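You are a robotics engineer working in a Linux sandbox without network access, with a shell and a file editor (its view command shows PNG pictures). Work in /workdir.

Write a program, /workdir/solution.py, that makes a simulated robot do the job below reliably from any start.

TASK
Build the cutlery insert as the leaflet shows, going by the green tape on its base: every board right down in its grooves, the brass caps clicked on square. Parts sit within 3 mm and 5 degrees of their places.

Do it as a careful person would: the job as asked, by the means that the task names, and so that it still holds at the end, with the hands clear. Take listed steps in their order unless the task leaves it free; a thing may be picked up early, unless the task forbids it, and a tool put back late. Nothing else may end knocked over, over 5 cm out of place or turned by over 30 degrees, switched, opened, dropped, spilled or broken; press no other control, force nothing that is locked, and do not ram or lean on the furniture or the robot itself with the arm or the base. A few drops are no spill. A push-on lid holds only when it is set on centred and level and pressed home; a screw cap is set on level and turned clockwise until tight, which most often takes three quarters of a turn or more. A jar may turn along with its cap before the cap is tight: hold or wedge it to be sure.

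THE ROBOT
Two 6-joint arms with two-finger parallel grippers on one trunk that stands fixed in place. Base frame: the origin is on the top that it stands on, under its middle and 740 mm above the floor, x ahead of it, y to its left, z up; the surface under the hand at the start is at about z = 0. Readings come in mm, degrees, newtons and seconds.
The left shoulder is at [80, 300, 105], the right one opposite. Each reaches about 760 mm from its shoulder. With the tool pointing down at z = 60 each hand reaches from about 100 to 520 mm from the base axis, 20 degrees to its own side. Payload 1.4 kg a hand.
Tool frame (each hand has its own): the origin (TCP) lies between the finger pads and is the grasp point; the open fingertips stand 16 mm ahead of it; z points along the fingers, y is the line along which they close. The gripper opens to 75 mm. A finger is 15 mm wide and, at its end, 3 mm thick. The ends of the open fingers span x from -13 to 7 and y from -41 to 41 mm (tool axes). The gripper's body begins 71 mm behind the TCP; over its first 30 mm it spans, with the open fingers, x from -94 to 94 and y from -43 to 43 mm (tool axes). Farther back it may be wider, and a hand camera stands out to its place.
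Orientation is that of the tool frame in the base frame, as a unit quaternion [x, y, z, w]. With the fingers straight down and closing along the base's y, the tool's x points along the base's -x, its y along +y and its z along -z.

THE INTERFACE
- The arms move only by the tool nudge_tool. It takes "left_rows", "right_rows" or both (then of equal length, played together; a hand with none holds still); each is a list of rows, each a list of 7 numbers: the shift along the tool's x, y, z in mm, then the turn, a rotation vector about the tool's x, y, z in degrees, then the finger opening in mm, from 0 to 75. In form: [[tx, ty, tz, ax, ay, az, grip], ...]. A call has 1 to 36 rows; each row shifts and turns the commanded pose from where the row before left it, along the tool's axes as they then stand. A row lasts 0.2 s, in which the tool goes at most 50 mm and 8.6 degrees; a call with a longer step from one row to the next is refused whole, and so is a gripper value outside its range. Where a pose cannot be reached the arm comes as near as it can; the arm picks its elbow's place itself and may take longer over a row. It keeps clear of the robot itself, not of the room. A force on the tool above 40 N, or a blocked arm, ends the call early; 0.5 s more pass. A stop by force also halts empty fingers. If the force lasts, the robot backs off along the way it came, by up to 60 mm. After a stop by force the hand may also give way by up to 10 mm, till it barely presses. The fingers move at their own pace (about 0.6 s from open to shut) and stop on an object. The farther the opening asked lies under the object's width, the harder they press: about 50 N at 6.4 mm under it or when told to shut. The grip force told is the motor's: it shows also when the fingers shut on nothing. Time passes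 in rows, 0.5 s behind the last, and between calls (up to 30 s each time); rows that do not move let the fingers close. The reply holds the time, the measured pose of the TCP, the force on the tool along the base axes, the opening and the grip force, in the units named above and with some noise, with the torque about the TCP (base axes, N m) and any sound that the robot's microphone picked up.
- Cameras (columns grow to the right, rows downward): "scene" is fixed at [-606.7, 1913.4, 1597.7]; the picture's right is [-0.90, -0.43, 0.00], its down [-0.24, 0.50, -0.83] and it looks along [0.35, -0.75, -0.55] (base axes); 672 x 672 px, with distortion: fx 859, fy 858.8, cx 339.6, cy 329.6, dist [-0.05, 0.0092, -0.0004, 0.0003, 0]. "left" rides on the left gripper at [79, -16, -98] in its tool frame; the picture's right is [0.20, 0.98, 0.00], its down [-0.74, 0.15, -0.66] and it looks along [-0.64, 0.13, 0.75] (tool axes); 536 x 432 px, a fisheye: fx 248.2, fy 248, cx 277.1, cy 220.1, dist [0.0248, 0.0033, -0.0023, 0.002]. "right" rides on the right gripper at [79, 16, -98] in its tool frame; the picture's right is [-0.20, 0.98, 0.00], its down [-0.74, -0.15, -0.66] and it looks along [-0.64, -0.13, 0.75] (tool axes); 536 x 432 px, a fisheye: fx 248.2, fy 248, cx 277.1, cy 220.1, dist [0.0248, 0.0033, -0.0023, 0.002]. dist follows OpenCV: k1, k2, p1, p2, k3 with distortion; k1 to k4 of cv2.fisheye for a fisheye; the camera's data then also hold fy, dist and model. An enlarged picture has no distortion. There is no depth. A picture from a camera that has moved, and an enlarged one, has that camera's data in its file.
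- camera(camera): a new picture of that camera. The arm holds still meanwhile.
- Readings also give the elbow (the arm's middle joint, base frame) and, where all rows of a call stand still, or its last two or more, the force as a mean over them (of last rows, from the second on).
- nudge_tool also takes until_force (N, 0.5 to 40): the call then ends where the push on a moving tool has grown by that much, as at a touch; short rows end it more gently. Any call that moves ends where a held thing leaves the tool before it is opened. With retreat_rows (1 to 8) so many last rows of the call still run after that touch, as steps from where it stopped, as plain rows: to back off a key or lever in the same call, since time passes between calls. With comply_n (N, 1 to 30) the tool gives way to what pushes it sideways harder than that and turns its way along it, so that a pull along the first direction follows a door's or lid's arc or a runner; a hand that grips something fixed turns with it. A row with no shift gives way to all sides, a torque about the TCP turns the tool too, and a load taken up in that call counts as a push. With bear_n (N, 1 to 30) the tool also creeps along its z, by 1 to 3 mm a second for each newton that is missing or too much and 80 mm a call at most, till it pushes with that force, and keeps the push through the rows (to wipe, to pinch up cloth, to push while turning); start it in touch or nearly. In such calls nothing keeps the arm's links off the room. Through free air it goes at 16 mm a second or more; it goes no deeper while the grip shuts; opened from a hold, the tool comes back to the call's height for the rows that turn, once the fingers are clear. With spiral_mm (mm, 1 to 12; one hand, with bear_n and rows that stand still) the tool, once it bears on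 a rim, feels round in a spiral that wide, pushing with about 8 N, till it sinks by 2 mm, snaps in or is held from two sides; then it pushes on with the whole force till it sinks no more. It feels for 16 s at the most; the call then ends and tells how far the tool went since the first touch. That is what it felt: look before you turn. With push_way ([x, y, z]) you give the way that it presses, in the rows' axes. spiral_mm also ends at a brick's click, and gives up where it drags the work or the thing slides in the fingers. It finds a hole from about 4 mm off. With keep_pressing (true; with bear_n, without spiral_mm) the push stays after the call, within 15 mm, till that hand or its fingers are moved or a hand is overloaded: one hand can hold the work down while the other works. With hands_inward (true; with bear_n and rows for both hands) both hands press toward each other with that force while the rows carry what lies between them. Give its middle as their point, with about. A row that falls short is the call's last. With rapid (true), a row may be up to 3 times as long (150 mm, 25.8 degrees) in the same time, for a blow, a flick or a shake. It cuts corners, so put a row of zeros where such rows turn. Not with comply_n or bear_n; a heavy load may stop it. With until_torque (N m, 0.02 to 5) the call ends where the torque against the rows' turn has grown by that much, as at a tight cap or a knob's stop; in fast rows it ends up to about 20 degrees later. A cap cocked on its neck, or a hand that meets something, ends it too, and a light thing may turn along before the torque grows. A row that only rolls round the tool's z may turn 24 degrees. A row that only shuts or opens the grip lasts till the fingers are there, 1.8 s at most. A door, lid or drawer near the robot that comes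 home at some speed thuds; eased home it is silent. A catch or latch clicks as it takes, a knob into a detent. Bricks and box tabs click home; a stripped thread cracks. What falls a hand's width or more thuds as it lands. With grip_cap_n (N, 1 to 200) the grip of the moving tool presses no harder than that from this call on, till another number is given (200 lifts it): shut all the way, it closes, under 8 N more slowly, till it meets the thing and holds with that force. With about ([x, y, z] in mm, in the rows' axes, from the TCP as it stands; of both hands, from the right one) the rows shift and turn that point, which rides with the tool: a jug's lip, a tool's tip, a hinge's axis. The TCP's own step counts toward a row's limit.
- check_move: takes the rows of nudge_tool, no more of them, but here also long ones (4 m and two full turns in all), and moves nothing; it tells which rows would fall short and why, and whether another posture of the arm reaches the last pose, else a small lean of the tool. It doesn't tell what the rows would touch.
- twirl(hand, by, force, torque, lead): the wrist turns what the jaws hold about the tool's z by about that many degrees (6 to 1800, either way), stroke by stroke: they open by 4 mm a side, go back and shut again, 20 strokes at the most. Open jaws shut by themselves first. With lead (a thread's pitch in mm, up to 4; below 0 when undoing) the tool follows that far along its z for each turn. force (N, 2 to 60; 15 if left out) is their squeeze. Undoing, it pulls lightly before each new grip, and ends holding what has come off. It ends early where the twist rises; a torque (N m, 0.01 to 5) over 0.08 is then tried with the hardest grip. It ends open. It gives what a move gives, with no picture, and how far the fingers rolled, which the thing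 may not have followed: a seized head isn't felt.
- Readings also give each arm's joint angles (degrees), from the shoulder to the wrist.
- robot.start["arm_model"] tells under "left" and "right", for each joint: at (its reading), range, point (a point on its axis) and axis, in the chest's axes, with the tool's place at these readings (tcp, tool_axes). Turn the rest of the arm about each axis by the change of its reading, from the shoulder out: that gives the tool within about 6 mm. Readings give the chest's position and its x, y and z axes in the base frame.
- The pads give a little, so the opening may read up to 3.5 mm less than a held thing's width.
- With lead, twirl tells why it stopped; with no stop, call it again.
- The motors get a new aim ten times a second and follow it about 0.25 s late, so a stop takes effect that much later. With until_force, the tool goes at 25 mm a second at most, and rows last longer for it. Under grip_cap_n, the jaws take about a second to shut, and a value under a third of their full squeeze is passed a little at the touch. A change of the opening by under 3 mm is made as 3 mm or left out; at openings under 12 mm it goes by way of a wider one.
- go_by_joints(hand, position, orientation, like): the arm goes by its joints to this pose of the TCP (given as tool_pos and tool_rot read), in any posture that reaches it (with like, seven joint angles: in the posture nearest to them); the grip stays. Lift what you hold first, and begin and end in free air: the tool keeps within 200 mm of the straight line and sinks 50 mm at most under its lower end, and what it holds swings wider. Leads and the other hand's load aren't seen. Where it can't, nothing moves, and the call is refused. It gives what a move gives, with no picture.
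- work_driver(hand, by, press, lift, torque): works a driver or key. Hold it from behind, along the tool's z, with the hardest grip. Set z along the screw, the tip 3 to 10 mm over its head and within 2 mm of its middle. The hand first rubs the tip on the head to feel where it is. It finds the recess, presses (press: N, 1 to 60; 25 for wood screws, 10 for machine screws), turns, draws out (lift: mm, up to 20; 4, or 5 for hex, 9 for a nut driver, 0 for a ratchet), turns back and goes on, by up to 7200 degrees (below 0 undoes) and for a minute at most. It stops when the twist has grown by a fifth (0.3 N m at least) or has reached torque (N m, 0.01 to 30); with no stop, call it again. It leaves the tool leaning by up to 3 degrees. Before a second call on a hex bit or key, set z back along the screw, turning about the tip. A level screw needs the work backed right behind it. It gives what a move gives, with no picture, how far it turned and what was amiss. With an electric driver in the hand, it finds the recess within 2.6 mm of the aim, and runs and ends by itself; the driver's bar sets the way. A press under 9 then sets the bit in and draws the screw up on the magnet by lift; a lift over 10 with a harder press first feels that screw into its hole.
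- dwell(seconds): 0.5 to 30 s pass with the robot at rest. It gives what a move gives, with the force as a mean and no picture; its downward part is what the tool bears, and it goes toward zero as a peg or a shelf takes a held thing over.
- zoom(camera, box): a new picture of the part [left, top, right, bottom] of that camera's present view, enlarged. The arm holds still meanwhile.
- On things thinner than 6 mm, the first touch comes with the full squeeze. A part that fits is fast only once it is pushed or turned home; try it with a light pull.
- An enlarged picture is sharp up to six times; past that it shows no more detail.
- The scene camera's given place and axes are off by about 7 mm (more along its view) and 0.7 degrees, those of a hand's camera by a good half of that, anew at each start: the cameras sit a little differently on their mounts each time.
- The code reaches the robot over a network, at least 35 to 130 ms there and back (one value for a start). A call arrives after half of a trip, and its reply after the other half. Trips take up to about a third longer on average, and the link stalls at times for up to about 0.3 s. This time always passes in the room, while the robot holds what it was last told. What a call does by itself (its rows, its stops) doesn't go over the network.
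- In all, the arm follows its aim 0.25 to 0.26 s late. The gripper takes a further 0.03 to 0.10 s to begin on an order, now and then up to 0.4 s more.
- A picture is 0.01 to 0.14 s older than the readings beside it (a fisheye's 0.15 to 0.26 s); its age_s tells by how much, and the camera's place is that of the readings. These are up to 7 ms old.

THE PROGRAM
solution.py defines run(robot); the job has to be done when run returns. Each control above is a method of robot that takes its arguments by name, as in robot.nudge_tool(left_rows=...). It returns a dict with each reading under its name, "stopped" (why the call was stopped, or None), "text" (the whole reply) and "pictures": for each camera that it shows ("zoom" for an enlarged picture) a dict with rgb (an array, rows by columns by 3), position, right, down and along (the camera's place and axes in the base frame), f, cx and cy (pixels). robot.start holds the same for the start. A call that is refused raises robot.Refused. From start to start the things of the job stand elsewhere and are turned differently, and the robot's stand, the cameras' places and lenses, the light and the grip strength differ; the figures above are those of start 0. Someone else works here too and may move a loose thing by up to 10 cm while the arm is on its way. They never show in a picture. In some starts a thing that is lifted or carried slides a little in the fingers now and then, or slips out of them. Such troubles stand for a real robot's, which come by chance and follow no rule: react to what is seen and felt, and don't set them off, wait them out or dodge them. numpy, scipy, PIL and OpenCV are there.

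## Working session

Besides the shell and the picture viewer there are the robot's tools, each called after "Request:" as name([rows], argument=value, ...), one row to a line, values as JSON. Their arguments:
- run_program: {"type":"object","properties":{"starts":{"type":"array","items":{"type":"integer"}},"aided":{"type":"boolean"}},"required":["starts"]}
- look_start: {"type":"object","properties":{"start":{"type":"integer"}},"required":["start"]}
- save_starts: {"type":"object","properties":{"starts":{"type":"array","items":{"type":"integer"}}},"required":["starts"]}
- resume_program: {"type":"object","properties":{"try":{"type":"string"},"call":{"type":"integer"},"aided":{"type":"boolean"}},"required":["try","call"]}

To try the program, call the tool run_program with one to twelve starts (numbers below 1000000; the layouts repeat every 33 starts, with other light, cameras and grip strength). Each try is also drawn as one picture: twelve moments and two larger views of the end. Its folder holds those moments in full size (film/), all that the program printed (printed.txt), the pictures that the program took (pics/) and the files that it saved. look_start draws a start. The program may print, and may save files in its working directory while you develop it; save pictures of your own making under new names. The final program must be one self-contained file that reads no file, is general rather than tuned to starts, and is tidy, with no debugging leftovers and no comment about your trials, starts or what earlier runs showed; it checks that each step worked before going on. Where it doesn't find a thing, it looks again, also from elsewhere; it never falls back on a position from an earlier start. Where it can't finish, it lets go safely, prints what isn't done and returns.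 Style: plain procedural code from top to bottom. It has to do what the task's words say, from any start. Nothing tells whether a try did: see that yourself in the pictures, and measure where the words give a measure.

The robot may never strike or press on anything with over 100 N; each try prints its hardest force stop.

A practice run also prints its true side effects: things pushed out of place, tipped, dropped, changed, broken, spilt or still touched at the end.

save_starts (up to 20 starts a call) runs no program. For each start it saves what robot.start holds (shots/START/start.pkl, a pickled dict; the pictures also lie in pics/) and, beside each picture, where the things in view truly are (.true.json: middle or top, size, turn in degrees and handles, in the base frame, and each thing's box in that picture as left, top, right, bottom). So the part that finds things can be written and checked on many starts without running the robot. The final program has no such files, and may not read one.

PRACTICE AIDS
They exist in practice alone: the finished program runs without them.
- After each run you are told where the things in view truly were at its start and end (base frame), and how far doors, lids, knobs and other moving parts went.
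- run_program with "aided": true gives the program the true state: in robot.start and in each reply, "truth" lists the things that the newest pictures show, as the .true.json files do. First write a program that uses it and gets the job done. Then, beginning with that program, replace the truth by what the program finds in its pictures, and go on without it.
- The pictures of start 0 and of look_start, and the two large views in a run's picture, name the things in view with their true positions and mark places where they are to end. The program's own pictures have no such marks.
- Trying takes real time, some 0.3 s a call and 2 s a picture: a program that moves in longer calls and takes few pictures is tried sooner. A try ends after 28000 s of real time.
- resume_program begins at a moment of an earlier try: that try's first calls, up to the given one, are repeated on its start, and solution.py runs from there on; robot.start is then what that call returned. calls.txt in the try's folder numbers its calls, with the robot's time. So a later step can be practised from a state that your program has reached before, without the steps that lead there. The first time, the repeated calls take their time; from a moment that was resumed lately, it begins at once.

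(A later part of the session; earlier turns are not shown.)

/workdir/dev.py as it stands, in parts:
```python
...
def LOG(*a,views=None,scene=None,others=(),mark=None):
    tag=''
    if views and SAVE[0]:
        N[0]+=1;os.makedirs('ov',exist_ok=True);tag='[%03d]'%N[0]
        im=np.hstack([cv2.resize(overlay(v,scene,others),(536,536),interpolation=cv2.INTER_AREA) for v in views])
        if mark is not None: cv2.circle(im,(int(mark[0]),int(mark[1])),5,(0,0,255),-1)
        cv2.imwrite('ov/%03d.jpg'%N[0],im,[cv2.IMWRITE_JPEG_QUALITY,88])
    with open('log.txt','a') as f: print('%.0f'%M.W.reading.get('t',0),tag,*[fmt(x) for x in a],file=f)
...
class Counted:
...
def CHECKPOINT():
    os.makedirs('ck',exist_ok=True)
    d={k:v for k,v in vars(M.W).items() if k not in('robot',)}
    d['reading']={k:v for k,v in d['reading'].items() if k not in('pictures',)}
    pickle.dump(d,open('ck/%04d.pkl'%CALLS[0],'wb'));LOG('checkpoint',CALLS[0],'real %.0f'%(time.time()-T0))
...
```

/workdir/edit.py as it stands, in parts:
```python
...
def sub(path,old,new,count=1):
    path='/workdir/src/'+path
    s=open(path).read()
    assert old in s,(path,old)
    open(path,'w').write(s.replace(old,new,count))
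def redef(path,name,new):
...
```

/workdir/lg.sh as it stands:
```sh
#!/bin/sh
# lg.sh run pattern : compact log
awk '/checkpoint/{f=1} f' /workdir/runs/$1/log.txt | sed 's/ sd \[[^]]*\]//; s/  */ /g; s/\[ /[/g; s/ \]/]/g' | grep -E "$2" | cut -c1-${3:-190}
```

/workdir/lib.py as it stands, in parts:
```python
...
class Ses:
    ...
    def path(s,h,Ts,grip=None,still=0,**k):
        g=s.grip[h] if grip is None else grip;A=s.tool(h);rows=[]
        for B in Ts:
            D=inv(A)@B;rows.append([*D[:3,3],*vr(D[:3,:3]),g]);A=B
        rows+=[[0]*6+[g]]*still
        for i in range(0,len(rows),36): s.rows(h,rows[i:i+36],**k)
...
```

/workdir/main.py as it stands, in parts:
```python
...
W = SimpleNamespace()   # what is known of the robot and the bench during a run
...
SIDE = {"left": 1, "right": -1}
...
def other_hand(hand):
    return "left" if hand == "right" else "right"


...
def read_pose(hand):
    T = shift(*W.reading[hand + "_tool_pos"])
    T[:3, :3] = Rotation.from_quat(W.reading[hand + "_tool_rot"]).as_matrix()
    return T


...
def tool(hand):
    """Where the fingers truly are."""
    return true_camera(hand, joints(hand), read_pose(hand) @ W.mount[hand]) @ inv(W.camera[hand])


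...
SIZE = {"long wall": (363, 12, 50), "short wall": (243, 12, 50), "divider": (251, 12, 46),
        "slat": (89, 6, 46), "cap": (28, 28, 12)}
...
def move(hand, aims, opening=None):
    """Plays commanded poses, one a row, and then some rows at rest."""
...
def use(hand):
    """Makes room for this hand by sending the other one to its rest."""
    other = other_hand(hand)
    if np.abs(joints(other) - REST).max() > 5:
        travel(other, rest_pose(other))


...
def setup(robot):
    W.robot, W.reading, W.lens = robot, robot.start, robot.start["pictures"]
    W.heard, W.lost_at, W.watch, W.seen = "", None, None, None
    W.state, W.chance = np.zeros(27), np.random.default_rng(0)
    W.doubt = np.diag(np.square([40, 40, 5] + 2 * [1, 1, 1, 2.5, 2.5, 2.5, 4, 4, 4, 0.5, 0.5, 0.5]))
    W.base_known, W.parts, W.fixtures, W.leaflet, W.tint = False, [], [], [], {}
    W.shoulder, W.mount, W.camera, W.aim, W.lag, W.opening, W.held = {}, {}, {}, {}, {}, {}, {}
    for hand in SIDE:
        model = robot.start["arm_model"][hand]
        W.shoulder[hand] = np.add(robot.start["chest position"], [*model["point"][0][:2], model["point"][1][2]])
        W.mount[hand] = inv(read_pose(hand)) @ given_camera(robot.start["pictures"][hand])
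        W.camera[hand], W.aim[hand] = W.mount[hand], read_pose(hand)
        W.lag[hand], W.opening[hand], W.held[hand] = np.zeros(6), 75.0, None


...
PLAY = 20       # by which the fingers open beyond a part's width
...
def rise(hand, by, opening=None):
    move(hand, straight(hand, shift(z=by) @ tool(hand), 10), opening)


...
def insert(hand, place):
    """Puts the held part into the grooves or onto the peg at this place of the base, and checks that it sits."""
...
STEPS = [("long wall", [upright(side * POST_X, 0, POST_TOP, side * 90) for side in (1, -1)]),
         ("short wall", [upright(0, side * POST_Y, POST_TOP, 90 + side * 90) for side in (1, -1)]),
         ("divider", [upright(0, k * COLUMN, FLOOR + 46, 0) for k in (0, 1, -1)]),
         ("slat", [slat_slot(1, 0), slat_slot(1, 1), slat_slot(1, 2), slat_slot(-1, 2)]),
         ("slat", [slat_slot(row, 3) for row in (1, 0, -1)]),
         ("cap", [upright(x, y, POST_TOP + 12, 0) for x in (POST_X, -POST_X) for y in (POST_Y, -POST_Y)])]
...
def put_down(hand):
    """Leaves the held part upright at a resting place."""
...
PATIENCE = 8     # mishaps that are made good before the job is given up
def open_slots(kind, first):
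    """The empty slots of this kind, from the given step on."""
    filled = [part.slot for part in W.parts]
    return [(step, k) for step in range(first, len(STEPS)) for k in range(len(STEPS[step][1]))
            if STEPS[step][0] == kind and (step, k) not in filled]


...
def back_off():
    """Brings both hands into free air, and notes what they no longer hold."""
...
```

```bash
cd /workdir && python3 - <<'E'
from edit import *
redef('90_run.py','recover','')
redef('90_run.py','build','''
def persevere(action, *arguments):
    """Does an action. After a mishap it frees both hands and tries again."""
    for count in itertools.count():
        try:
            if count:
                back_off()
                for hand in SIDE:
                    if W.held[hand]:
                        put_down(hand)
            return action(*arguments)
        except (Trouble, W.robot.Refused) as trouble:
            print(trouble)
            LOG("TROUBLE", trouble)
            W.mishaps += 1
            if W.mishaps > PATIENCE:
                raise


def build():
    for step, (kind, _) in enumerate(STEPS):
        while any(s == step for s, _ in open_slots(kind, step)):
            CHECKPOINT()
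            persevere(advance, step)


def set_free(hand):
    """Lowers the held part until it rests on whatever is below, and lets it go."""
    down = [*-7 * tool(hand)[2, :3], 0, 0, 0, W.opening[hand]]
    W.reading = W.robot.nudge_tool(**{hand + "_rows": [down] * 36}, until_force=8)
    W.aim[hand], W.held[hand] = read_pose(hand), None
    move(hand, [], min(W.reading[hand + "_opening"] + PLAY, 75))
    rise(hand, 70)


def withdraw():
    """Empties both hands and takes them to their rests."""
    for hand in sorted(SIDE, key=lambda hand: not W.held[hand]):
        try:
            if W.held[hand]:
                set_free(hand)
            use(other_hand(hand))
        except (Trouble, W.robot.Refused) as trouble:
            print(trouble)


def run(robot):
    setup(robot)
    try:
        persevere(explore)
        persevere(search, SIZE)
        build()
    except (Trouble, robot.Refused):
        print("giving up")
    withdraw()
    left = ["%d x %s" % (len(open_slots(kind, 0)), kind) for kind in SIZE if open_slots(kind, 0)]
    print("not fitted: " + ", ".join(left) if left else "the insert is built")
''')
sub('40_motion.py','W.heard, W.lost_at, W.watch, W.seen = "", None, None, None','W.heard, W.mishaps, W.lost_at, W.watch, W.seen = "", 0, None, None, None')
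E
sh build.sh; cat > sol_full.py <<'E'
import sys; sys.path.insert(0,'/workdir')
import main, dev
main.PATIENCE=4
dev.SAVE[0]=False
_b=main.build
def build():
    dev.SAVE[0]=True; _b()
main.build=build
def run(robot):
    main.run(dev.Counted(robot))
E
cp sol_full.py solution.py; python3 -c "import main"
```

```text
(no output)
```

Request:
run_program(starts=[3,6], aided=true)

```text
start 3: the program ran to its end; ended at 1733 s after 904 calls; force stops 0; side effects: none; picture: runs/024_start3/film.png
truly, at the start (base frame, mm): long oak wall middle [365.0, 412.0, 29.0], turned 0.0 degrees; short oak wall middle [320.0, 498.0, 29.0], turned 0.0 degrees; long oak wall middle [365.0, 455.0, 29.0], turned 0.0 degrees; short oak wall middle [320.0, 541.0, 29.0], turned 0.0 degrees; walnut divider middle [147.0, 627.0, 23.0], turned -1.0 degrees; walnut divider middle [320.0, -112.0, 27.0], turned 0.0 degrees; walnut divider middle [320.0, -155.0, 27.0], turned 0.0 degrees; beech slat middle [210.0, -245.0, 27.0], turned -90.0 degrees; beech slat middle [254.0, -245.0, 27.0], turned -90.0 degrees; beech slat middle [298.0, -245.0, 27.0], turned -90.0 degrees; beech slat middle [342.0, -245.0, 27.0], turned -90.0 degrees; beech slat middle [386.0, -245.0, 27.0], turned -90.0 degrees; beech slat middle [430.0, -245.0, 27.0], turned -90.0 degrees; beech slat middle [474.0, -245.0, 27.0], turned -90.0 degrees; brass corner cap middle [594.0, 529.0, 6.0], turned -152.0 degrees; brass corner cap middle [564.0, 614.0, 6.0], turned 12.0 degrees
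truly, at the end (base frame, mm): long oak wall middle [467.0, 150.0, 33.0], turned 90.0 degrees; short oak wall middle [340.0, -38.0, 33.0], turned 0.0 degrees; long oak wall middle [211.0, 150.0, 33.0], turned -90.0 degrees; short oak wall middle [339.0, 338.0, 33.0], turned -180.0 degrees; walnut divider middle [339.0, 244.0, 31.0], turned 0.0 degrees; walnut divider middle [340.0, 150.0, 31.0], turned 0.0 degrees; walnut divider middle [339.0, 56.0, 31.0], turned 0.0 degrees; beech slat middle [399.0, 197.0, 31.0], turned -90.0 degrees; beech slat middle [399.0, 291.0, 31.0], turned -90.0 degrees; beech slat middle [399.0, 102.0, 31.0], turned -90.0 degrees; beech slat middle [399.0, 9.0, 31.0], turned -90.0 degrees; brass corner cap middle [594.0, 529.0, 6.0], turned -152.0 degrees; brass corner cap middle [564.0, 614.0, 6.0], turned 12.0 degrees; brass corner cap middle [651.0, -151.0, 6.0], turned -130.0 degrees; brass corner cap middle [563.0, -161.0, 6.0], turned 136.0 degrees
the left hand was stopped: stopped in row 5 (left hand): the held thing left the tool; the commanded pose is now the measured one
the left hand was stopped: stopped in row 9 (left hand): the held thing left the tool; the commanded pose is now the measured one
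the left hand was stopped: stopped in row 6 (left hand): the held thing left the tool; the commanded pose is now the measured one
a slat is not where it was
the fingers did not get down beside a cap
giving up
not fitted: 4 x cap

start 6: the program ran to its end; ended at 1308 s after 830 calls; force stops 0; side effects: none; picture: runs/024_start6/film.png
truly, at the start (base frame, mm): long oak wall middle [365.0, 512.0, 29.0], turned 0.0 degrees; short oak wall middle [320.0, 598.0, 29.0], turned 0.0 degrees; long oak wall middle [365.0, 555.0, 29.0], turned 0.0 degrees; short oak wall middle [320.0, 641.0, 29.0], turned 0.0 degrees; walnut divider middle [172.0, 760.0, 23.0], turned -142.0 degrees; walnut divider middle [101.0, 7.0, 23.0], turned -83.0 degrees; walnut divider middle [320.0, -55.0, 27.0], turned 0.0 degrees; beech slat middle [210.0, -145.0, 27.0], turned -90.0 degrees; beech slat middle [254.0, -145.0, 27.0], turned -90.0 degrees; beech slat middle [298.0, -145.0, 27.0], turned -90.0 degrees; beech slat middle [342.0, -145.0, 27.0], turned -90.0 degrees; beech slat middle [386.0, -145.0, 27.0], turned -90.0 degrees; beech slat middle [430.0, -145.0, 27.0], turned -90.0 degrees; beech slat middle [474.0, -145.0, 27.0], turned -90.0 degrees; brass corner cap middle [582.0, 556.0, 6.0], turned -139.0 degrees; brass corner cap middle [315.0, 720.0, 6.0], turned 150.0 degrees
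truly, at the end (base frame, mm): long oak wall middle [468.0, 250.0, 33.0], turned 90.0 degrees; short oak wall middle [340.0, 62.0, 33.0], turned 0.0 degrees; long oak wall middle [211.0, 250.0, 33.0], turned -90.0 degrees; short oak wall middle [339.0, 438.0, 33.0], turned 180.0 degrees; walnut divider middle [339.0, 156.0, 31.0], turned -180.0 degrees; walnut divider middle [339.0, 344.0, 31.0], turned 0.0 degrees; walnut divider middle [339.0, 250.0, 31.0], turned 0.0 degrees; beech slat middle [279.0, 204.0, 31.0], turned -90.0 degrees; beech slat middle [399.0, 297.0, 31.0], turned -90.0 degrees; beech slat middle [399.0, 391.0, 31.0], turned 90.0 degrees; beech slat middle [399.0, 203.0, 31.0], turned -90.0 degrees; beech slat middle [279.0, 109.0, 31.0], turned -90.0 degrees; beech slat middle [339.0, 109.0, 31.0], turned -90.0 degrees; beech slat middle [400.0, 109.0, 31.0], turned -90.0 degrees; brass corner cap middle [582.0, 556.0, 6.0], turned -139.0 degrees; brass corner cap middle [468.0, 438.0, 65.0], turned 90.0 degrees
neither hand can bring a cap to its place
neither hand can bring a cap to its place
neither hand can bring a cap to its place
neither hand can bring a cap to its place
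neither hand can bring a cap to its place
giving up
not fitted: 1 x cap
```

```bash
cd /workdir; ./lg.sh 024_start3 "plan|RETRY|TROUBLE|STOP|check |search|fallen|lift|meeting|put down|route" 170 | grep -v checkpoint; tail -1 runs/024_start3/log.txt | cut -c1-100;  grep checkpoint runs/024_start3/log.txt | tail -2
```

```text
246 plan long wall [351.67 471.67 53.59] left grip [-28. 0. -22.] -6.00 lean 0 to [-128. 0. 58.] -90.00 cost 3.23 1.88
318 check [0.77 0.44 0.88] 0.57 true [212, 150, 33] y-90.0 t0
318 plan long wall [354.68 429.73 54.25] left grip [-28. 0. -22.] -2.00 lean 0 to [128. 0. 58.] 90.00 cost 1.67 7.26
335 STOP stopped in row 5 (left hand): the held thing left the tool; the commanded pose is now the measured one [] [-20.1 11.7 98. 66.9 90.1 -18.9] [319.72 425.33 91.6] 0
335 TROUBLE the left hand was stopped: stopped in row 5 (left hand): the held thing left the tool; the commanded pose is now the measured one
342 search ['long wall'] [349.41 426.39 97.52] 5
402 fallen long wall [348.16 428.37 28.37] [-0.03 0.03 1.] 2.27
402 plan long wall [348.91 427.72 53.35] left grip [-28. 0. -22.] -2.00 lean 0 to [128. 0. 58.] 90.00 cost 1.72 7.26
453 check [0.29 0.64 0.53] 0.80 true [468, 150, 33] y90.0 t0
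453 plan short wall [307.63 514.52 54.42] left grip [14. 0. -22.] -14.00 lean 0 to [0. -188. 58.] 0.00 cost 3.07 5.22
506 check [1.15 0.58 2.35] 0.70 true [340, -38, 33] y0.0 t0
506 plan short wall [298.4 555.98 52.82] left grip [14. 0. -22.] -6.00 lean 0 to [0. 40. 58.] 60.00 cost 1.74 105.68
557 plan short wall [337.17 202.84 58.] left grip [-14. 0. -22.] -6.00 lean 0 to [0. 188. 58.] 180.00 cost 1.87 1.70
581 STOP stopped in row 9 (left hand): the held thing left the tool; the commanded pose is now the measured one [] [16.7 5.6 96.7 74.8 85.4 -61.4] [340.68 256.66 126.41] 
581 TROUBLE the left hand was stopped: stopped in row 9 (left hand): the held thing left the tool; the commanded pose is now the measured one
584 search ['short wall'] [337. 266.78 131.36] 5
678 fallen short wall [335.15 248.56 35.6] [-0. 0. 1.] 94.42
678 plan short wall [335.16 248.57 60.6] left grip [-36. 0. -22.] -6.00 lean 0 to [0. 188. 58.] 180.00 cost 1.70 4.80
739 check [0.68 2.89 1.97] 0.72 true [340, 338, 33] y-180.0 t0
739 plan divider [119.88 637.69 48.71] left grip [14. 0. -22.] -6.00 lean 0 to [0. 94. 54.] 0.00 cost 1.76 1.75
789 check [0.93 0.18 0.54] 0.60 true [339, 244, 31] y0.0 t0
789 plan divider [328.17 -148.74 46.99] right grip [14. 0. -22.] -18.00 lean 0 to [0. -94. 54.] 0.00 cost 1.97 6.98
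851 check [0.6 0.65 0.18] 0.68 true [339, 56, 31] y0.0 t0
851 plan divider [327.45 -102.06 48.97] left grip [14. 0. -22.] -22.00 lean 0 to [0. 0. 54.] 0.00 cost 2.45 6.78
887 STOP stopped in row 6 (left hand): the held thing left the tool; the commanded pose is now the measured one [] [59.7 47.2 42.5 76.1 108. 59.3] [335.61 -101.8 99.74] 0
887 TROUBLE the left hand was stopped: stopped in row 6 (left hand): the held thing left the tool; the commanded pose is now the measured one
892 search ['divider'] [327.9 -102.02 101.8] 5
932 search ['divider'] [327.9 -102.02 101.8] 8
1070 fallen divider [327.94 -102.82 33.22] [0. 0.01 1.] 2.49
1070 plan divider [327.88 -102.94 56.22] left grip [14. 0. -22.] -22.00 lean 0 to [0. 0. 54.] 0.00 cost 3.04 6.78
1080 route left 21 -0.59 62 [-80. -9.5 84.8 79.7 90.3 -0.4] [59.98 59.94 24. 88. 108.68 59.97]
1142 check [0.44 0.73 1.6] 0.57 true [339, 150, 31] y0.0 t0
1142 plan slat [394.72 -237.69 48.16] right grip [0. 0. -22.] -14.00 lean 0 to [-60. -47. 54.] 90.00 cost 2.36 5.83
1199 check [0.22 0.33 1.05] 0.74 true [279, 104, 31] y-90.0 t0
1199 plan slat [216.04 -242.56 48.07] left grip [0. 0. -22.] -30.00 lean 0 to [60. 47. 54.] 90.00 cost 2.91 15.23
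1268 check [0.61 0.34 0.12] 0.89 true [400, 198, 31] y-90.0 t0
1268 plan slat [438.27 -236.83 48.35] right grip [0. 0. -22.] -30.00 lean 0 to [60. -47. 54.] 90.00 cost 2.75 16.26
1338 check [0.68 0.6 0.35] 0.90 true [399, 103, 31] y-90.0 t0
1338 plan slat [526.33 30.46 49.7] left grip [0. 0. -22.] -6.00 lean 16 to [60. 141. 54.] 90.00 cost 42.51 2.49
1338 route right 21 -1.04 53 [45.3 50.3 36.9 72. 70. -42.3] [-80. -10. 85. 80. 90. -0.]
1365 TROUBLE a slat is not where it was
1371 search ['slat'] [526.33 30.46 49.7] 5
1408 search ['slat'] [526.33 30.46 49.7] 8
1489 fallen slat [349.69 -238.05 25.45] [-0.08 0. 1.] 91.95
1489 plan slat [259.13 -241.05 48.01] left grip [0. 0. -22.] -34.00 lean 0 to [60. 141. 54.] 90.00 cost 2.35 21.44
1553 check [0.48 0.51 0.29] 0.89 true [399, 291, 31] y-90.0 t0
1553 plan slat [305.8 -241.22 48.3] right grip [0. 0. -22.] -6.00 lean 0 to [-60. -141. 54.] 90.00 cost 2.20 3.01
1611 check [1.36 0.23 1.92] 0.98 true [280, 9, 31] y-90.0 t0
1611 plan slat [349.48 -236.36 48.38] right grip [0. 0. -22.] -10.00 lean 0 to [0. -141. 54.] 90.00 cost 1.83 4.41
1658 check [0.52 0.39 0.89] 0.97 true [339, 9, 31] y-90.0 t0
1658 plan slat [481.31 -236.38 48.5] right grip [0. 0. -22.] -18.00 lean 0 to [60. -141. 54.] 90.00 cost 3.13 6.78
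1711 check [0.72 0.8 1.24] 0.81 true [399, 9, 31] y-90.0 t0
1711 plan cap [567.65 -151.33 11.26] right grip [0. 0. -6.46] -20.00 lean 0 to [-128. -188. 70.] 180.00 cost 7.42 10.51
1725 TROUBLE the fingers did not get down beside a cap
1725  TROUBLE the fingers did not get down beside a cap
1658  checkpoint 855 real 2165
1711  checkpoint 895 real 2259
```

```bash
cd /workdir && ./lg.sh 024_start6 "plan|RETRY|TROUBLE|STOP|check |search|fallen|lift|meeting|put down|route" 170 | grep -v checkpoint;  grep checkpoint runs/024_start6/log.txt | tail -2
```

```text
245 plan long wall [349.31 562.68 53.31] left grip [-28. 0. -22.] -6.00 lean 0 to [-128. 0. 58.] -90.00 cost 3.24 2.51
309 check [0.42 0.47 1.38] 0.77 true [212, 250, 33] y-90.0 t0
309 plan long wall [351.69 519.96 53.49] left grip [-28. 0. -22.] -6.00 lean 0 to [128. 0. 58.] 90.00 cost 1.63 3.86
360 check [0.31 0.75 0.54] 0.79 true [468, 250, 33] y90.0 t0
360 plan short wall [304.83 604.96 54.83] left grip [14. 0. -22.] -6.00 lean 0 to [0. -188. 58.] 0.00 cost 3.67 2.18
398 RETRY
407 RETRY
428 check [0.53 0.99 0.55] 0.79 true [339, 62, 33] y0.0 t0
428 plan short wall [303.86 647.79 55.19] left grip [-36. 0. -22.] 6.00 lean 0 to [0. 188. 58.] 180.00 cost 6.57 16.74
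482 check [0.56 2.03 0.69] 0.72 true [340, 438, 33] y180.0 t0
482 plan divider [323.56 -52.99 50.16] left grip [14. 0. -22.] -10.00 lean 0 to [0. 0. 54.] 0.00 cost 2.63 2.95
528 check [0.67 0.43 0.63] 0.79 true [339, 250, 31] y0.0 t0
528 plan divider [147.88 762.31 48.07] left grip [14. 0. -22.] -14.00 lean 0 to [0. -94. 54.] 0.00 cost 2.81 4.23
570 RETRY
592 check [0.43 0.29 1.89] 0.77 true [339, 156, 31] y-180.0 t0
592 plan divider [101.67 2.91 48.33] left grip [-36. 0. -22.] 6.00 lean 0 to [0. 94. 54.] 180.00 cost 6.05 13.43
611 route left 21 -2.51 37 [83.3 30.4 69.5 84.1 90.5 0.6] [-6.42 25.49 75.22 84.1 91.33 -5.96]
643 check [0.31 0.21 0.68] 0.73 true [339, 344, 31] y0.0 t0
643 plan slat [214.01 -145.33 48.66] left grip [0. 0. -22.] -14.00 lean 0 to [-60. -47. 54.] 90.00 cost 2.35 4.53
690 check [0.04 0.8 1.15] 0.84 true [279, 204, 31] y-90.0 t0
690 plan slat [258.86 -145.23 49.63] left grip [0. 0. -22.] -14.00 lean 0 to [60. 47. 54.] 90.00 cost 3.84 4.90
728 RETRY
738 RETRY
761 check [0.3 0.74 0.62] 0.94 true [399, 297, 31] y-90.0 t0
761 plan slat [296.43 -151.09 47.6] left grip [0. 0. -22.] -22.00 lean 0 to [60. 141. 54.] -90.00 cost 2.12 7.23
814 check [0.16 0.81 0.24] 0.92 true [399, 391, 31] y90.0 t0
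814 plan slat [340.01 -149.71 48.11] left grip [0. 0. -22.] -26.00 lean 0 to [60. -47. 54.] 90.00 cost 2.27 9.52
814 route left 21 -0.03 29 [-9.9 13.6 92.8 67.9 113.1 79.1] [57.35 52.71 31.3 72.42 77.52 -29.43]
838 route left 21 -1.01 26 [55.8 54.3 24.9 76.8 76.4 -30.6] [10.51 13.25 89.8 70.46 65.88 -77.92]
866 check [0.19 0.87 0.15] 0.92 true [399, 204, 31] y-90.0 t0
866 plan slat [383.72 -148.25 47.85] right grip [0. 0. -22.] -14.00 lean 0 to [-60. -141. 54.] 90.00 cost 2.11 5.25
922 check [0.84 0.43 0.92] 0.90 true [279, 109, 31] y-90.0 t0
922 plan slat [427.09 -147.36 47.43] right grip [0. 0. -22.] -22.00 lean 0 to [0. -141. 54.] 90.00 cost 1.82 7.37
968 check [5.32 0.63 1.16] 0.79 true [339, 109, 31] y-90.0 t0
968 plan slat [479.15 -139.57 52.24] right grip [0. 0. -22.] -30.00 lean 0 to [60. -141. 54.] 90.00 cost 1.90 15.38
986 route right 21 -1.70 23 [13.7 34.2 63.5 75.4 61. -73.1] [46.12 51.74 30.44 74.79 69.08 -37.97]
1024 check [0.29 0.51 0.04] 0.79 true [400, 109, 31] y-90.0 t0
1024 plan cap [326.73 1.9 11.85] left grip [0. 0. -7.62] -5.00 lean 0 to [-128. 188. 70.] 0.00 cost 6.00 6.36
1024 route right 21 -0.48 58 [46. 48.5 39.1 69.3 69.1 -38.3] [-80. -10. 85. 80. 90. 0.]
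1093 check [1.31 0.3 0.56] 0.84 true -
1093 plan cap [298.72 725.89 12.01] left grip [0. 0. -7.23] -10.00 lean 0 to [128. 188. 70.] 0.00 cost 6.25 7.68
1093 route left 21 -1.24 35 [-36.8 -12. 111.2 74.8 89.2 -36.8] [-59.36 63.72 24. 88. 90.96 -0.17]
1116 route left 21 -1.32 26 [-59.2 63.6 19.9 84.7 91.5 0.8] [-18.13 36.5 54.1 78.66 87.69 -17.26]
1134 RETRY
1144 RETRY
1165 check [1.61 0.13 1.34] 0.88 true [468, 438, 65] y90.0 t0
1165 plan cap [554.87 -88.84 12.13] right grip [0. 0. -6.46] -20.00 lean 0 to [-128. -188. 70.] 90.00 cost 6.50 10.49
1226 check [0.55 0.31 1.1] 0.82 true -
1226 TROUBLE neither hand can bring a cap to its place
1241 TROUBLE neither hand can bring a cap to its place
1258 TROUBLE neither hand can bring a cap to its place
1271 TROUBLE neither hand can bring a cap to its place
1284 TROUBLE neither hand can bring a cap to its place
1165  checkpoint 782 real 1815
1226  checkpoint 820 real 1919
```

View /workdir/runs/024_start6/film.png

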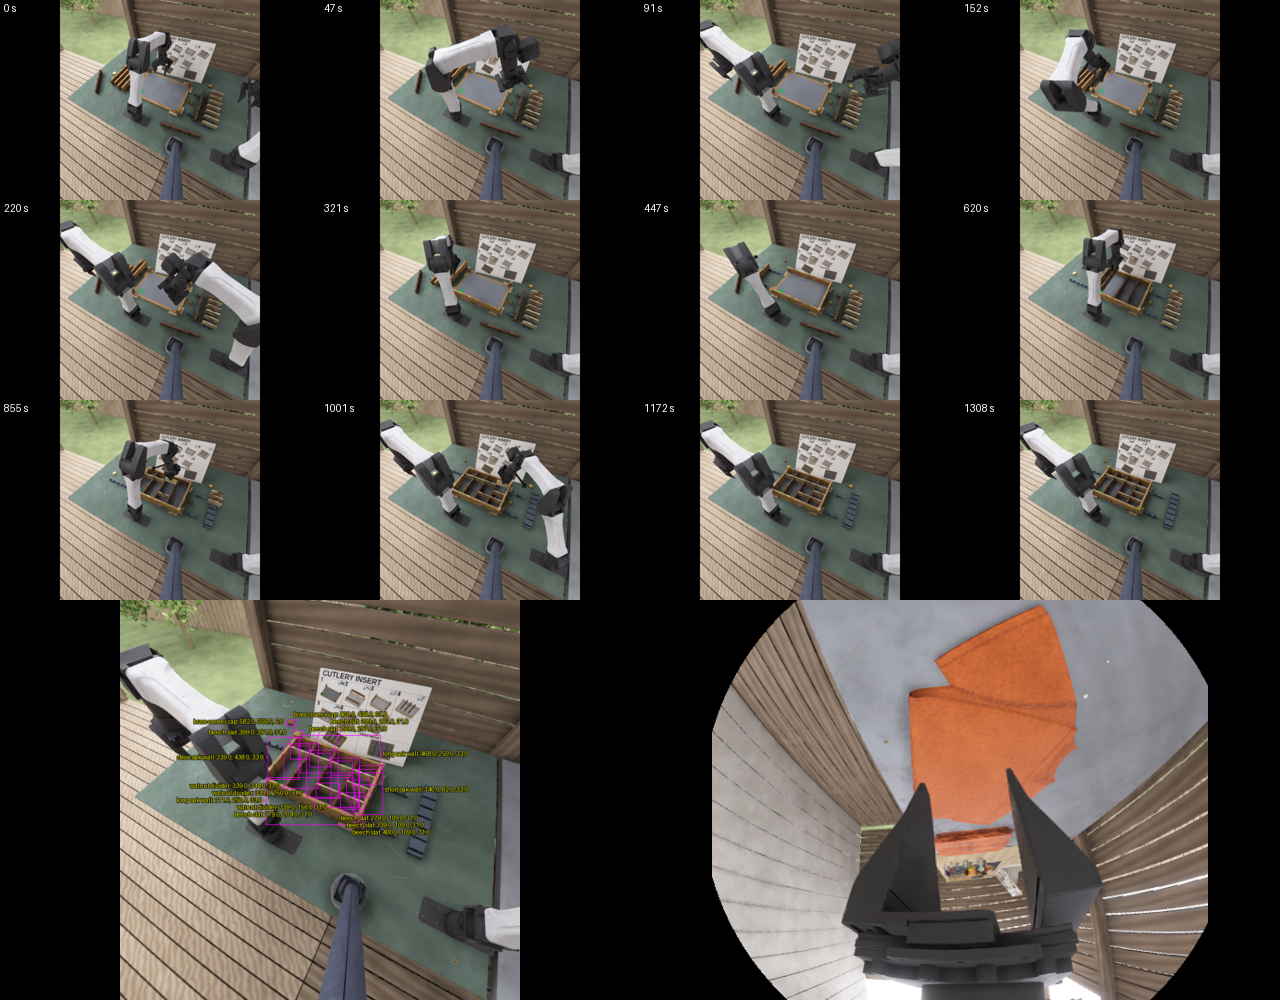

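```bash
cd /workdir && ./lg.sh 024_start3 "^17[12]" 200; echo; ./lg.sh 024_start6 "^(10[3-9]|11[0-6])[0-9] " 200 | grep -v " base " | cut -c1-175; grep -E "candidate|confirm|hue" runs/024_start3/log.txt | head -60 | grep -A3 "candidate slat" | sed 's/  */ /g' | cut -c1-160
```

```text
1711 [437] base right share 0.73 n 975 [-1.33 -0.44 -0.85 -0.19 -0.02 0.17] [(0.73), (0.73), (0.73), (0.73), (0.73)]
1711 [438] base scene share 0.69 n 787 [0.09 0.29 -0.27 0. 0.01 -0.03] [(0.69), (0.69), (0.69)]
1711 [439] part slat share 0.95 n 125 0.79 [-0.32 0.55 0.86 0.12 0.48 0.19]
1711 check [0.72 0.8 1.24] 0.81 true [399, 9, 31] y-90.0 t0
1711 checkpoint 895 real 2259
1711 plan cap [567.65 -151.33 11.26] right grip [0. 0. -6.46] -20.00 lean 0 to [-128. -188. 70.] 180.00 cost 7.42 10.51
1718 [440] part cap share 0.92 n 100 0.92 [3. -6.63 -1.28 -0.08 -0.14 6.88]
1718 [441] part cap share 0.91 n 99 0.91 [0.29 -7.22 -1.22 -0.05 -0.23 -15.04]
1718 [442] part cap share 0.22 n 25 0.22 [-4.28 -2.03 0.77 -0.04 0.11 -3.77]
1718 [443] part cap share 0.91 n 100 0.91 [-4.89 -5.21 -1.09 -0.16 -0.07 28.81]
1722 [444] part cap share 0.95 n 114 0.95 [0.29 -0.45 -0.65 -0.16 -0.02 0.22]
1725 down [-9.08 1.2 -8.84 -0.27 -1.7 -0.44] F [0.5 -0.2 3.6] 48.10 
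1725 TROUBLE the fingers did not get down beside a cap

1052 [366] part cap share 0.94 n 113 0.94 [4.04 4.61 0.41 0.28 -0.05 -2.79]
1052 [367] part cap share 0.94 n 113 0.94 [5.48 2.76 0.41 0.31 -0.05 -24.72]
1052 [368] part cap share 0.18 n 21 0.18 [2.18 -2.6 0.48 0. -0.03 -1.23]
1052 [369] part cap share 0.94 n 114 0.94 [5.78 -2.02 0.41 -0.02 -0.23 19.15]
1056 [370] part cap share 0.98 n 109 0.98 [-0.25 0.24 0.38 -0.03 -0.07 -0.19]
1058 down [-0.71 1.32 -1.7 0.04 -0.38 -0.07] F [0.4 -0.2 0.6] 48.10 
1060 shut [-0.63 1.83 -0.91 -0.08 -0.37 -0.06] F [0.5 -1.2 0.7] 27.00 
1062 [371] held cap share 0.98 n 44 0.98 [-0.13 0.8 2.28 -0.22 -0.09 0.26] [(1.08)]
1073 [374] held cap share 0.97 n 64 0.97 [-0.68 -0.36 -0.65 -0.21 0.22 0.09] [(1.07)]
1073 feet [0.19 -1.46 52.15 0.1 -1.37 51.98] pose [0.08 -1.27 52.06 -0.66 -0.31 0.19] true -
1077 [377] held cap share 0.96 n 62 0.96 [0.29 -0.37 0.31 -0.17 0.19 0.06] [(1.05)]
1077 feet [0.1 -0.08 16. 0.07 -0.06 15.94] pose [0.1 -0.05 15.97 -0.08 0.04 0.05] true -
1082 felt [-1.36 0.26 -4.78 0.16 0.05 -0.52] F [-1. 0.3 6.3] 27.00 
1082 [380] held cap share 0.96 n 58 0.96 [-0.22 0.4 -0.15 0.07 -0.26 -0.05] [(1.05)]
1082 feet [1.09 0.28 1.93 0.94 0.43 2.11] pose [0.92 0.38 2.02 -0.1 -0.46 0.3] true -
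1084 press 8 [-1.58 -0.38 -1.42 0.2 -0.46 -0.09] F [-0.5 -0.2 8.7] 27.00 
1086 press 12 [-1.47 -0.28 -1.22 0.08 -0.35 -0.2] F [0.2 0.6 12.4] 27.00 
1087 press 16 [-1.06 -0.7 0.03 0.08 -0.35 -0.2] F [-0.3 -0.1 14.6] 27.00 snap
1093 [383] part cap share 0.90 n 115 0.90 [1.2 0.28 -0.43 0.03 -0.49 -0.05]
1093 check [1.31 0.3 0.56] 0.84 true -
1093 checkpoint 726 real 1675
1093 plan cap [298.72 725.89 12.01] left grip [0. 0. -7.23] -10.00 lean 0 to [128. 188. 70.] 0.00 cost 6.25 7.68
1093 route left 21 -1.24 35 [-36.8 -12. 111.2 74.8 89.2 -36.8] [-59.36 63.72 24. 88. 90.96 -0.17]
1106 [384] part cap share 0.99 n 111 0.99 [3.65 1.26 3.47 0.29 -0.49 1.33]
1106 [385] part cap share 0.99 n 111 0.99 [3.88 -0.21 3.44 0.24 -0.49 -20.59]
1106 [386] part cap share 0.15 n 18 0.15 [0.7 -4.46 -0.36 0.01 0.03 -2.05]
1106 [387] part cap share 0.99 n 112 0.99 [2.52 -2.88 3.52 -0.46 -0.32 23.24]
1110 [388] part cap share 0.99 n 119 0.99 [-1.82 -0.47 -0.71 -0.01 -0.04 -0.21]
1113 down [1.79 -0.25 0.22 0.06 0.55 0.29] F [0.2 0.4 0.2] 48.10 
1114 shut [2.01 -0.44 0.69 -0.05 0.5 0.2] F [1.6 0.6 0.9] 27.00 
1116 [389] held cap share 1.00 n 30 1.00 [-1.03 0.78 2.06 0.39 0.69 -0.17] [(1.12)]
1116 route left 21 -1.32 26 [-59.2 63.6 19.9 84.7 91.5 0.8] [-18.13 36.5 54.1 78.66 87.69 -17.26]
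1125 [392] held cap share 0.99 n 65 0.99 [0.31 -0.52 -0.09 0.06 0.59 -0.03] [(1.11)]
1125 feet [-2.17 0.81 50.51 -2.12 0.75 49.86] pose [-1.88 0.79 50.18 -0.04 1.27 -0.11] true [464, 439, 116] y90.0 t0
1129 [395] held cap share 0.94 n 62 0.94 [0.1 0.1 -0.18 0.02 0.11 0.04] [(1.01)]
1129 feet [-0.26 -0.56 15.59 -0.35 -0.47 15.59] pose [-0.3 -0.52 15.59 -0. 0. 0.19] true [466, 437, 81] y90.0 t1
1134 felt [-0.99 0.65 -8.7 -0.15 -0.47 -0.17] F [0.3 0.1 3.8] 27.00 
1134 [398] held cap share 0.96 n 64 0.96 [0.28 0.08 -0.26 0.03 -0.27 0.02] [(1.05)]
1134 feet [0.02 -0.02 5.9 -0.06 0.05 6.37] pose [-0.2 -0.01 6.13 0.1 -0.85 0.16] true [466, 438, 71] y90.0 t2
1134 RETRY
1136 [401] held cap share 0.98 n 64 0.98 [-0.39 -0.45 0.55 -0.02 0.02 0.02] [(1.08)]
1136 feet [-0.38 -0.31 18.36 -0.43 -0.26 18.86] pose [-0.59 -0.32 18.61 0.16 -0.86 0.11] true [465, 438, 84] y90.0 t2
1140 [404] held cap share 0.98 n 65 0.98 [0.17 0.39 -0.21 0.13 -0.23 -0.06] [(1.09)]
1140 feet [-0.02 1.02 13.69 -0.11 1.11 13.86] pose [-0.07 1. 13.78 0.33 -0.02 0.18] true [466, 439, 79] y90.0 t1
1144 felt [-0.98 0.71 -8.82 -0.14 -0.5 -0.26] F [0.6 1.1 4.2] 27.00 
1144 [407] held cap share 0.92 n 60 0.92 [0.66 -0. -0.65 -0.02 -0.1 0.01] [(0.99)]
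1144 feet [0.27 0.07 5.81 0.16 0.17 6.18] pose [0.06 0.11 6. 0.04 -0.72 0.21] true [466, 438, 71] y90.0 t1
1144 RETRY
1146 [410] held cap share 0.98 n 64 0.98 [-1.01 -0.31 0.79 0.03 0.3 -0.] [(1.08)]
1146 feet [-0.16 -0.24 19.19 -0.24 -0.16 19.45] pose [-0.29 -0.22 19.32 0.09 -0.43 0.16] true [466, 438, 84] y90.0 t1
1150 [413] held cap share 0.96 n 66 0.96 [0.17 -0.09 -0.53 0.02 -0.19 0.02] [(1.06)]
1150 feet [0.19 0.59 14.32 0.22 0.56 14.33] pose [0.15 0.63 14.33 -0.25 -0.27 -0.07] true [466, 438, 80] y90.0 t1
1154 felt [-1.72 0.96 -3.14 0.12 -0.5 -0.3] F [0.3 -0.8 2.] 27.00 
1154 [416] held cap share 0.98 n 63 0.98 [-0.44 0.36 0.71 0.14 0.77 -0.07] [(1.08)]
1154 feet [1.11 0.43 1.34 1.03 0.51 1.23] pose [1.11 0.47 1.29 -0.02 0.2 0.16] true [468, 438, 66] y90.0 t1
1157 press 8 [-1.07 0.05 0.35 0. 0.07 0.07] F [2.2 -0.1 8.9] 27.00 
1158 press 12 [-0.61 0.25 1.16 -0.01 0.07 -0.05] F [0.5 0.1 12.6] 27.00 
1160 press 16 [-0.08 -0.04 2.75 0.22 0.2 -0.08] F [-1.6 -1.8 12.6] 27.00 snap
1165 [419] part cap share 0.93 n 122 0.93 [1.56 -0.08 -1.18 0.22 0.41 -0.23]
1165 check [1.61 0.13 1.34] 0.88 true [468, 438, 65] y90.0 t0
1165 checkpoint 782 real 1815
1165 plan cap [554.87 -88.84 12.13] right grip [0. 0. -6.46] -20.00 lean 0 to [-128. -188. 70.] 90.00 cost 6.50 10.49
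246 candidate slat 0.98216003
246 confirm slat [ 480. -234.] 94.38 [ 485.86 -233.76 48.5 ] 92.12 hue 0 q 0.97 [0.97 0.76 0.18]
246 hue -0.02
246 candidate slat 0.9648572
246 confirm slat [ 436. -234.] 87.64 [ 441.8 -235.19 48.35] 92.04 hue 0 q 0.94 [0.94 0.64 0.12]
246 hue 0.07
246 candidate slat 0.95995885
246 confirm slat [ 222. -240.] 94.38 [ 219.62 -242.01 48.07] 92.35 hue 0 q 0.93 [0.24 0.94 0.78]
246 hue 0.18
246 candidate slat 0.9590513
246 confirm slat [ -46. -252.] 94.38 [ -46.01 -251.89 48. ] 94.38 hue 0 q 0.00 [0. 0. 0.]
246 candidate slat 0.858406
246 confirm slat [ 392. -234.] 94.38 [ 397.88 -236.61 48.16] 91.97 hue 0 q 0.92 [0.92 0.48 0.04]
246 hue -0.01
246 candidate slat 0.8090335
246 confirm slat [-58. 166.] 80.90 [-62.36 149.96 49.6 ] 80.98 hue 0 q 0.14 [0.19 0. 0. ]
246 candidate slat 0.7394746
246 confirm slat [522. 32.] 94.38 [528.88 33.04 49.7 ] 90.88 hue 0 q 0.49 [0.36 0.49 0.47]
246 hue 0.02
246 candidate slat 0.6781504
246 confirm slat [ 266. -230.] 94.38 [ 263.36 -240.12 48.01] 92.42 hue 0 q 0.95 [0.95 0.95 0.2 ]
246 hue 0.16
246 candidate slat 0.6155512
246 confirm slat [524. 96.] 94.38 [533.59 92.12 49.96] 91.04 hue 0 q 0.23 [0.1 0.2 0.2]
246 candidate slat 0.5986854
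246 confirm slat [ 310. -238.] 94.38 [ 309.96 -239.9 48.3 ] 91.88 hue 0 q 0.92 [0.92 0.71 0.49]
246 hue 0.17
246 candidate cap 0.8772286
```

```bash
cd /workdir && ls runs/024_start3/film | tr '\n' ' '; tail -12 runs/024_start3/calls.txt | tr '\n' ';'; ./lg.sh 024_start6 "^(38[0-9]|39[0-9]|40[0-9]|41[0-9]|56[0-9]|57[0-9]|58[0-4]|72[0-9]|73[0-9]|74[0-9]) " 200 | grep -E "feet|felt|RETRY" | cut -c1-175; python3 -c "
import cv2,numpy as np
a=cv2.imread('runs/024_start3/ov/444.jpg');b=cv2.imread('runs/024_start3/ov/440.jpg')
cv2.imwrite('/tmp/m.jpg',np.hstack([b[:,:536],a]))"
```

```text
00_0s.png 01_44s.png 02_106s.png 03_163s.png 04_268s.png 05_395s.png 06_610s.png 07_860s.png 08_1079s.png 09_1262s.png 10_1562s.png 11_1733s.png 893 1711.0 s zoom;894 1711.1 s zoom;895 1712.2 s zoom;896 1718.5 s nudge_tool;897 1718.6 s zoom;898 1718.7 s zoom;899 1722.0 s nudge_tool;900 1722.1 s zoom;901 1722.2 s zoom;902 1724.7 s nudge_tool;903 1732.5 s nudge_tool;904 1733.3 s nudge_tool;390 feet [1.99 3.65 63.15 1.96 2.94 68.9] pose [0.83 2.63 66. 0.76 -1.32 -0.16] true [340, 64, 100] y0.0 t1
394 feet [-0.07 1.12 54.84 -0.03 0.25 55.25] pose [-0.12 0.38 55.04 0.35 -0.08 -0.21] true [339, 61, 89] y0.0 t1
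398 felt [0.44 -0.48 -6.77 0.8 -0.21 -0.17] F [1.7 -0.3 1.5] 11.60 
398 feet [-1.36 0.11 48.72 -1.42 0.26 43.95] pose [-0.44 0.8 46.32 -0.71 1.09 0.04] true [338, 61, 80] y0.0 t2
398 RETRY
400 feet [-0.61 -0.5 65.53 -0.67 -0.18 61.24] pose [0.21 0.31 63.37 -0.75 0.97 0.08] true [339, 61, 97] y0.0 t2
403 feet [-0.48 0.15 56.01 -0.42 -1.05 55.73] pose [-0.39 -0.45 55.87 0. 0.07 -0.28] true [338, 60, 90] y0.0 t1
407 felt [-0.89 1.18 -6.36 0.35 -0.05 -0.2] F [2.7 -1.1 2.1] 11.60 
407 feet [-0.93 1.06 48.48 -0.98 1.12 43.28] pose [0.1 1.49 45.87 -0.46 1.2 0.02] true [338, 62, 80] y0.0 t2
407 RETRY
409 feet [-0.3 0.64 66.97 -0.35 0.85 62.27] pose [0.62 1.2 64.61 -0.53 1.08 0.05] true [338, 62, 99] y0.0 t2
413 feet [0.51 1.02 55.7 0.52 0.79 55.27] pose [0.61 0.81 55.49 0.11 0.11 -0.06] true [339, 62, 90] y0.0 t1
417 felt [-1.72 0.93 -0.87 0.22 -0.35 -0.18] F [0.6 -0.5 0.] 11.60 
417 feet [1.64 0.61 39.86 1.62 1. 40.58] pose [1.48 0.87 40.22 -0.08 -0.17 0.09] true [340, 62, 74] y0.0 t1
419 feet [0.89 0.52 24.94 0.89 0.39 24.82] pose [0.91 0.58 24.88 -0.15 0.02 -0.03] true [339, 62, 59] y0.0 t1
562 feet [-1.8 0.67 59.79 -2.03 0.13 71.17] pose [-3.99 0.14 65.43 0.33 -2.58 -0.12] true [335, 156, 98] y-180.0 t2
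565 feet [-0.57 1.17 57.32 -0.56 1.09 57.14] pose [-0.52 0.91 57.23 0.28 0.05 -0.02] true [337, 157, 90] y-180.0 t1
570 felt [0.43 -0.18 -5. 0.52 0.16 -0.13] F [0. -0.3 2.7] 11.30 
570 feet [-2.39 -0.81 46.5 -2.39 -1.7 42.35] pose [-1.65 -0.86 44.42 -0.49 0.92 -0.2] true [336, 155, 77] y-180.0 t2
570 RETRY
572 feet [-2.88 -0.75 65.12 -2.9 -1.55 59.74] pose [-1.92 -0.9 62.42 -0.32 1.21 -0.18] true [336, 155, 95] y-180.0 t2
576 feet [0.31 -0.21 55.76 0.26 0.7 55.98] pose [0.25 0.25 55.87 0. -0.05 0.21] true [338, 156, 89] y-180.0 t1
580 felt [-1.19 0.53 -0.4 0.18 -0.39 -0.22] F [1. 0. -1.] 11.30 
580 feet [1.41 -0.12 38.71 1.41 -0.3 40.33] pose [1.1 -0.07 39.52 -0.18 -0.38 -0.04] true [339, 156, 72] y-180.0 t1
583 feet [1.24 -0.14 23.52 1.23 -0.06 24.71] pose [1.01 -0.01 24.11 -0.11 -0.28 0.02] true [339, 156, 57] y-180.0 t1
720 feet [-0.84 -0.01 70.78 -0.84 -0.11 71.78] pose [-1.33 -0.47 71.27 0.51 -0.61 -0.06] true [399, 296, 104] y-90.0 t0
724 feet [-0.88 0.71 57.9 -0.89 0.86 57.43] pose [-0.64 0.73 57.66 0.07 0.31 0.09] true [398, 296, 90] y-90.0 t1
728 felt [-0.17 0.72 -5.24 -0.6 0.36 -0.09] F [1.1 0.1 1.7] 5.20 
728 feet [1.75 -1.35 44.14 1.71 -0.76 44.58] pose [1.47 -0.6 44.35 -0.57 -0.32 0.38] true [400, 299, 77] y-90.0 t1
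728 RETRY
730 feet [2.04 -1.02 60.28 1.96 0.1 61.05] pose [1.57 -0.06 60.66 -0.5 -0.53 0.72] true [399, 299, 93] y-89.0 t1
734 feet [-0.36 1.01 57.91 -0.36 0.97 57.68] pose [-0.25 1. 57.8 -0.02 0.14 -0.03] true [398, 297, 90] y-90.0 t1
738 felt [-0.22 1.34 -5.32 -0.35 0.18 -0.08] F [0.9 0.5 4.7] 5.20 
738 feet [1.93 -1.5 44. 1.89 -1. 44.53] pose [1.62 -1.05 44.26 -0.26 -0.36 0.32] true [400, 299, 77] y-90.0 t1
738 RETRY
740 feet [1.08 -2.19 62.27 1.04 -1.64 62.34] pose [1.01 -1.7 62.31 -0.27 -0.07 0.36] true [401, 298, 95] y-90.0 t1
743 feet [-0.57 -1.39 58.01 -0.55 -1.76 57.5] pose [-0.31 -1.53 57.76 -0.05 0.32 -0.23] true [401, 297, 90] y-90.0 t1
747 feet [1.1 0.28 56.22 1.06 0.82 56.41] pose [0.99 0.53 56.31 0.02 -0.12 0.34] true [399, 298, 89] y-90.0 t1
```

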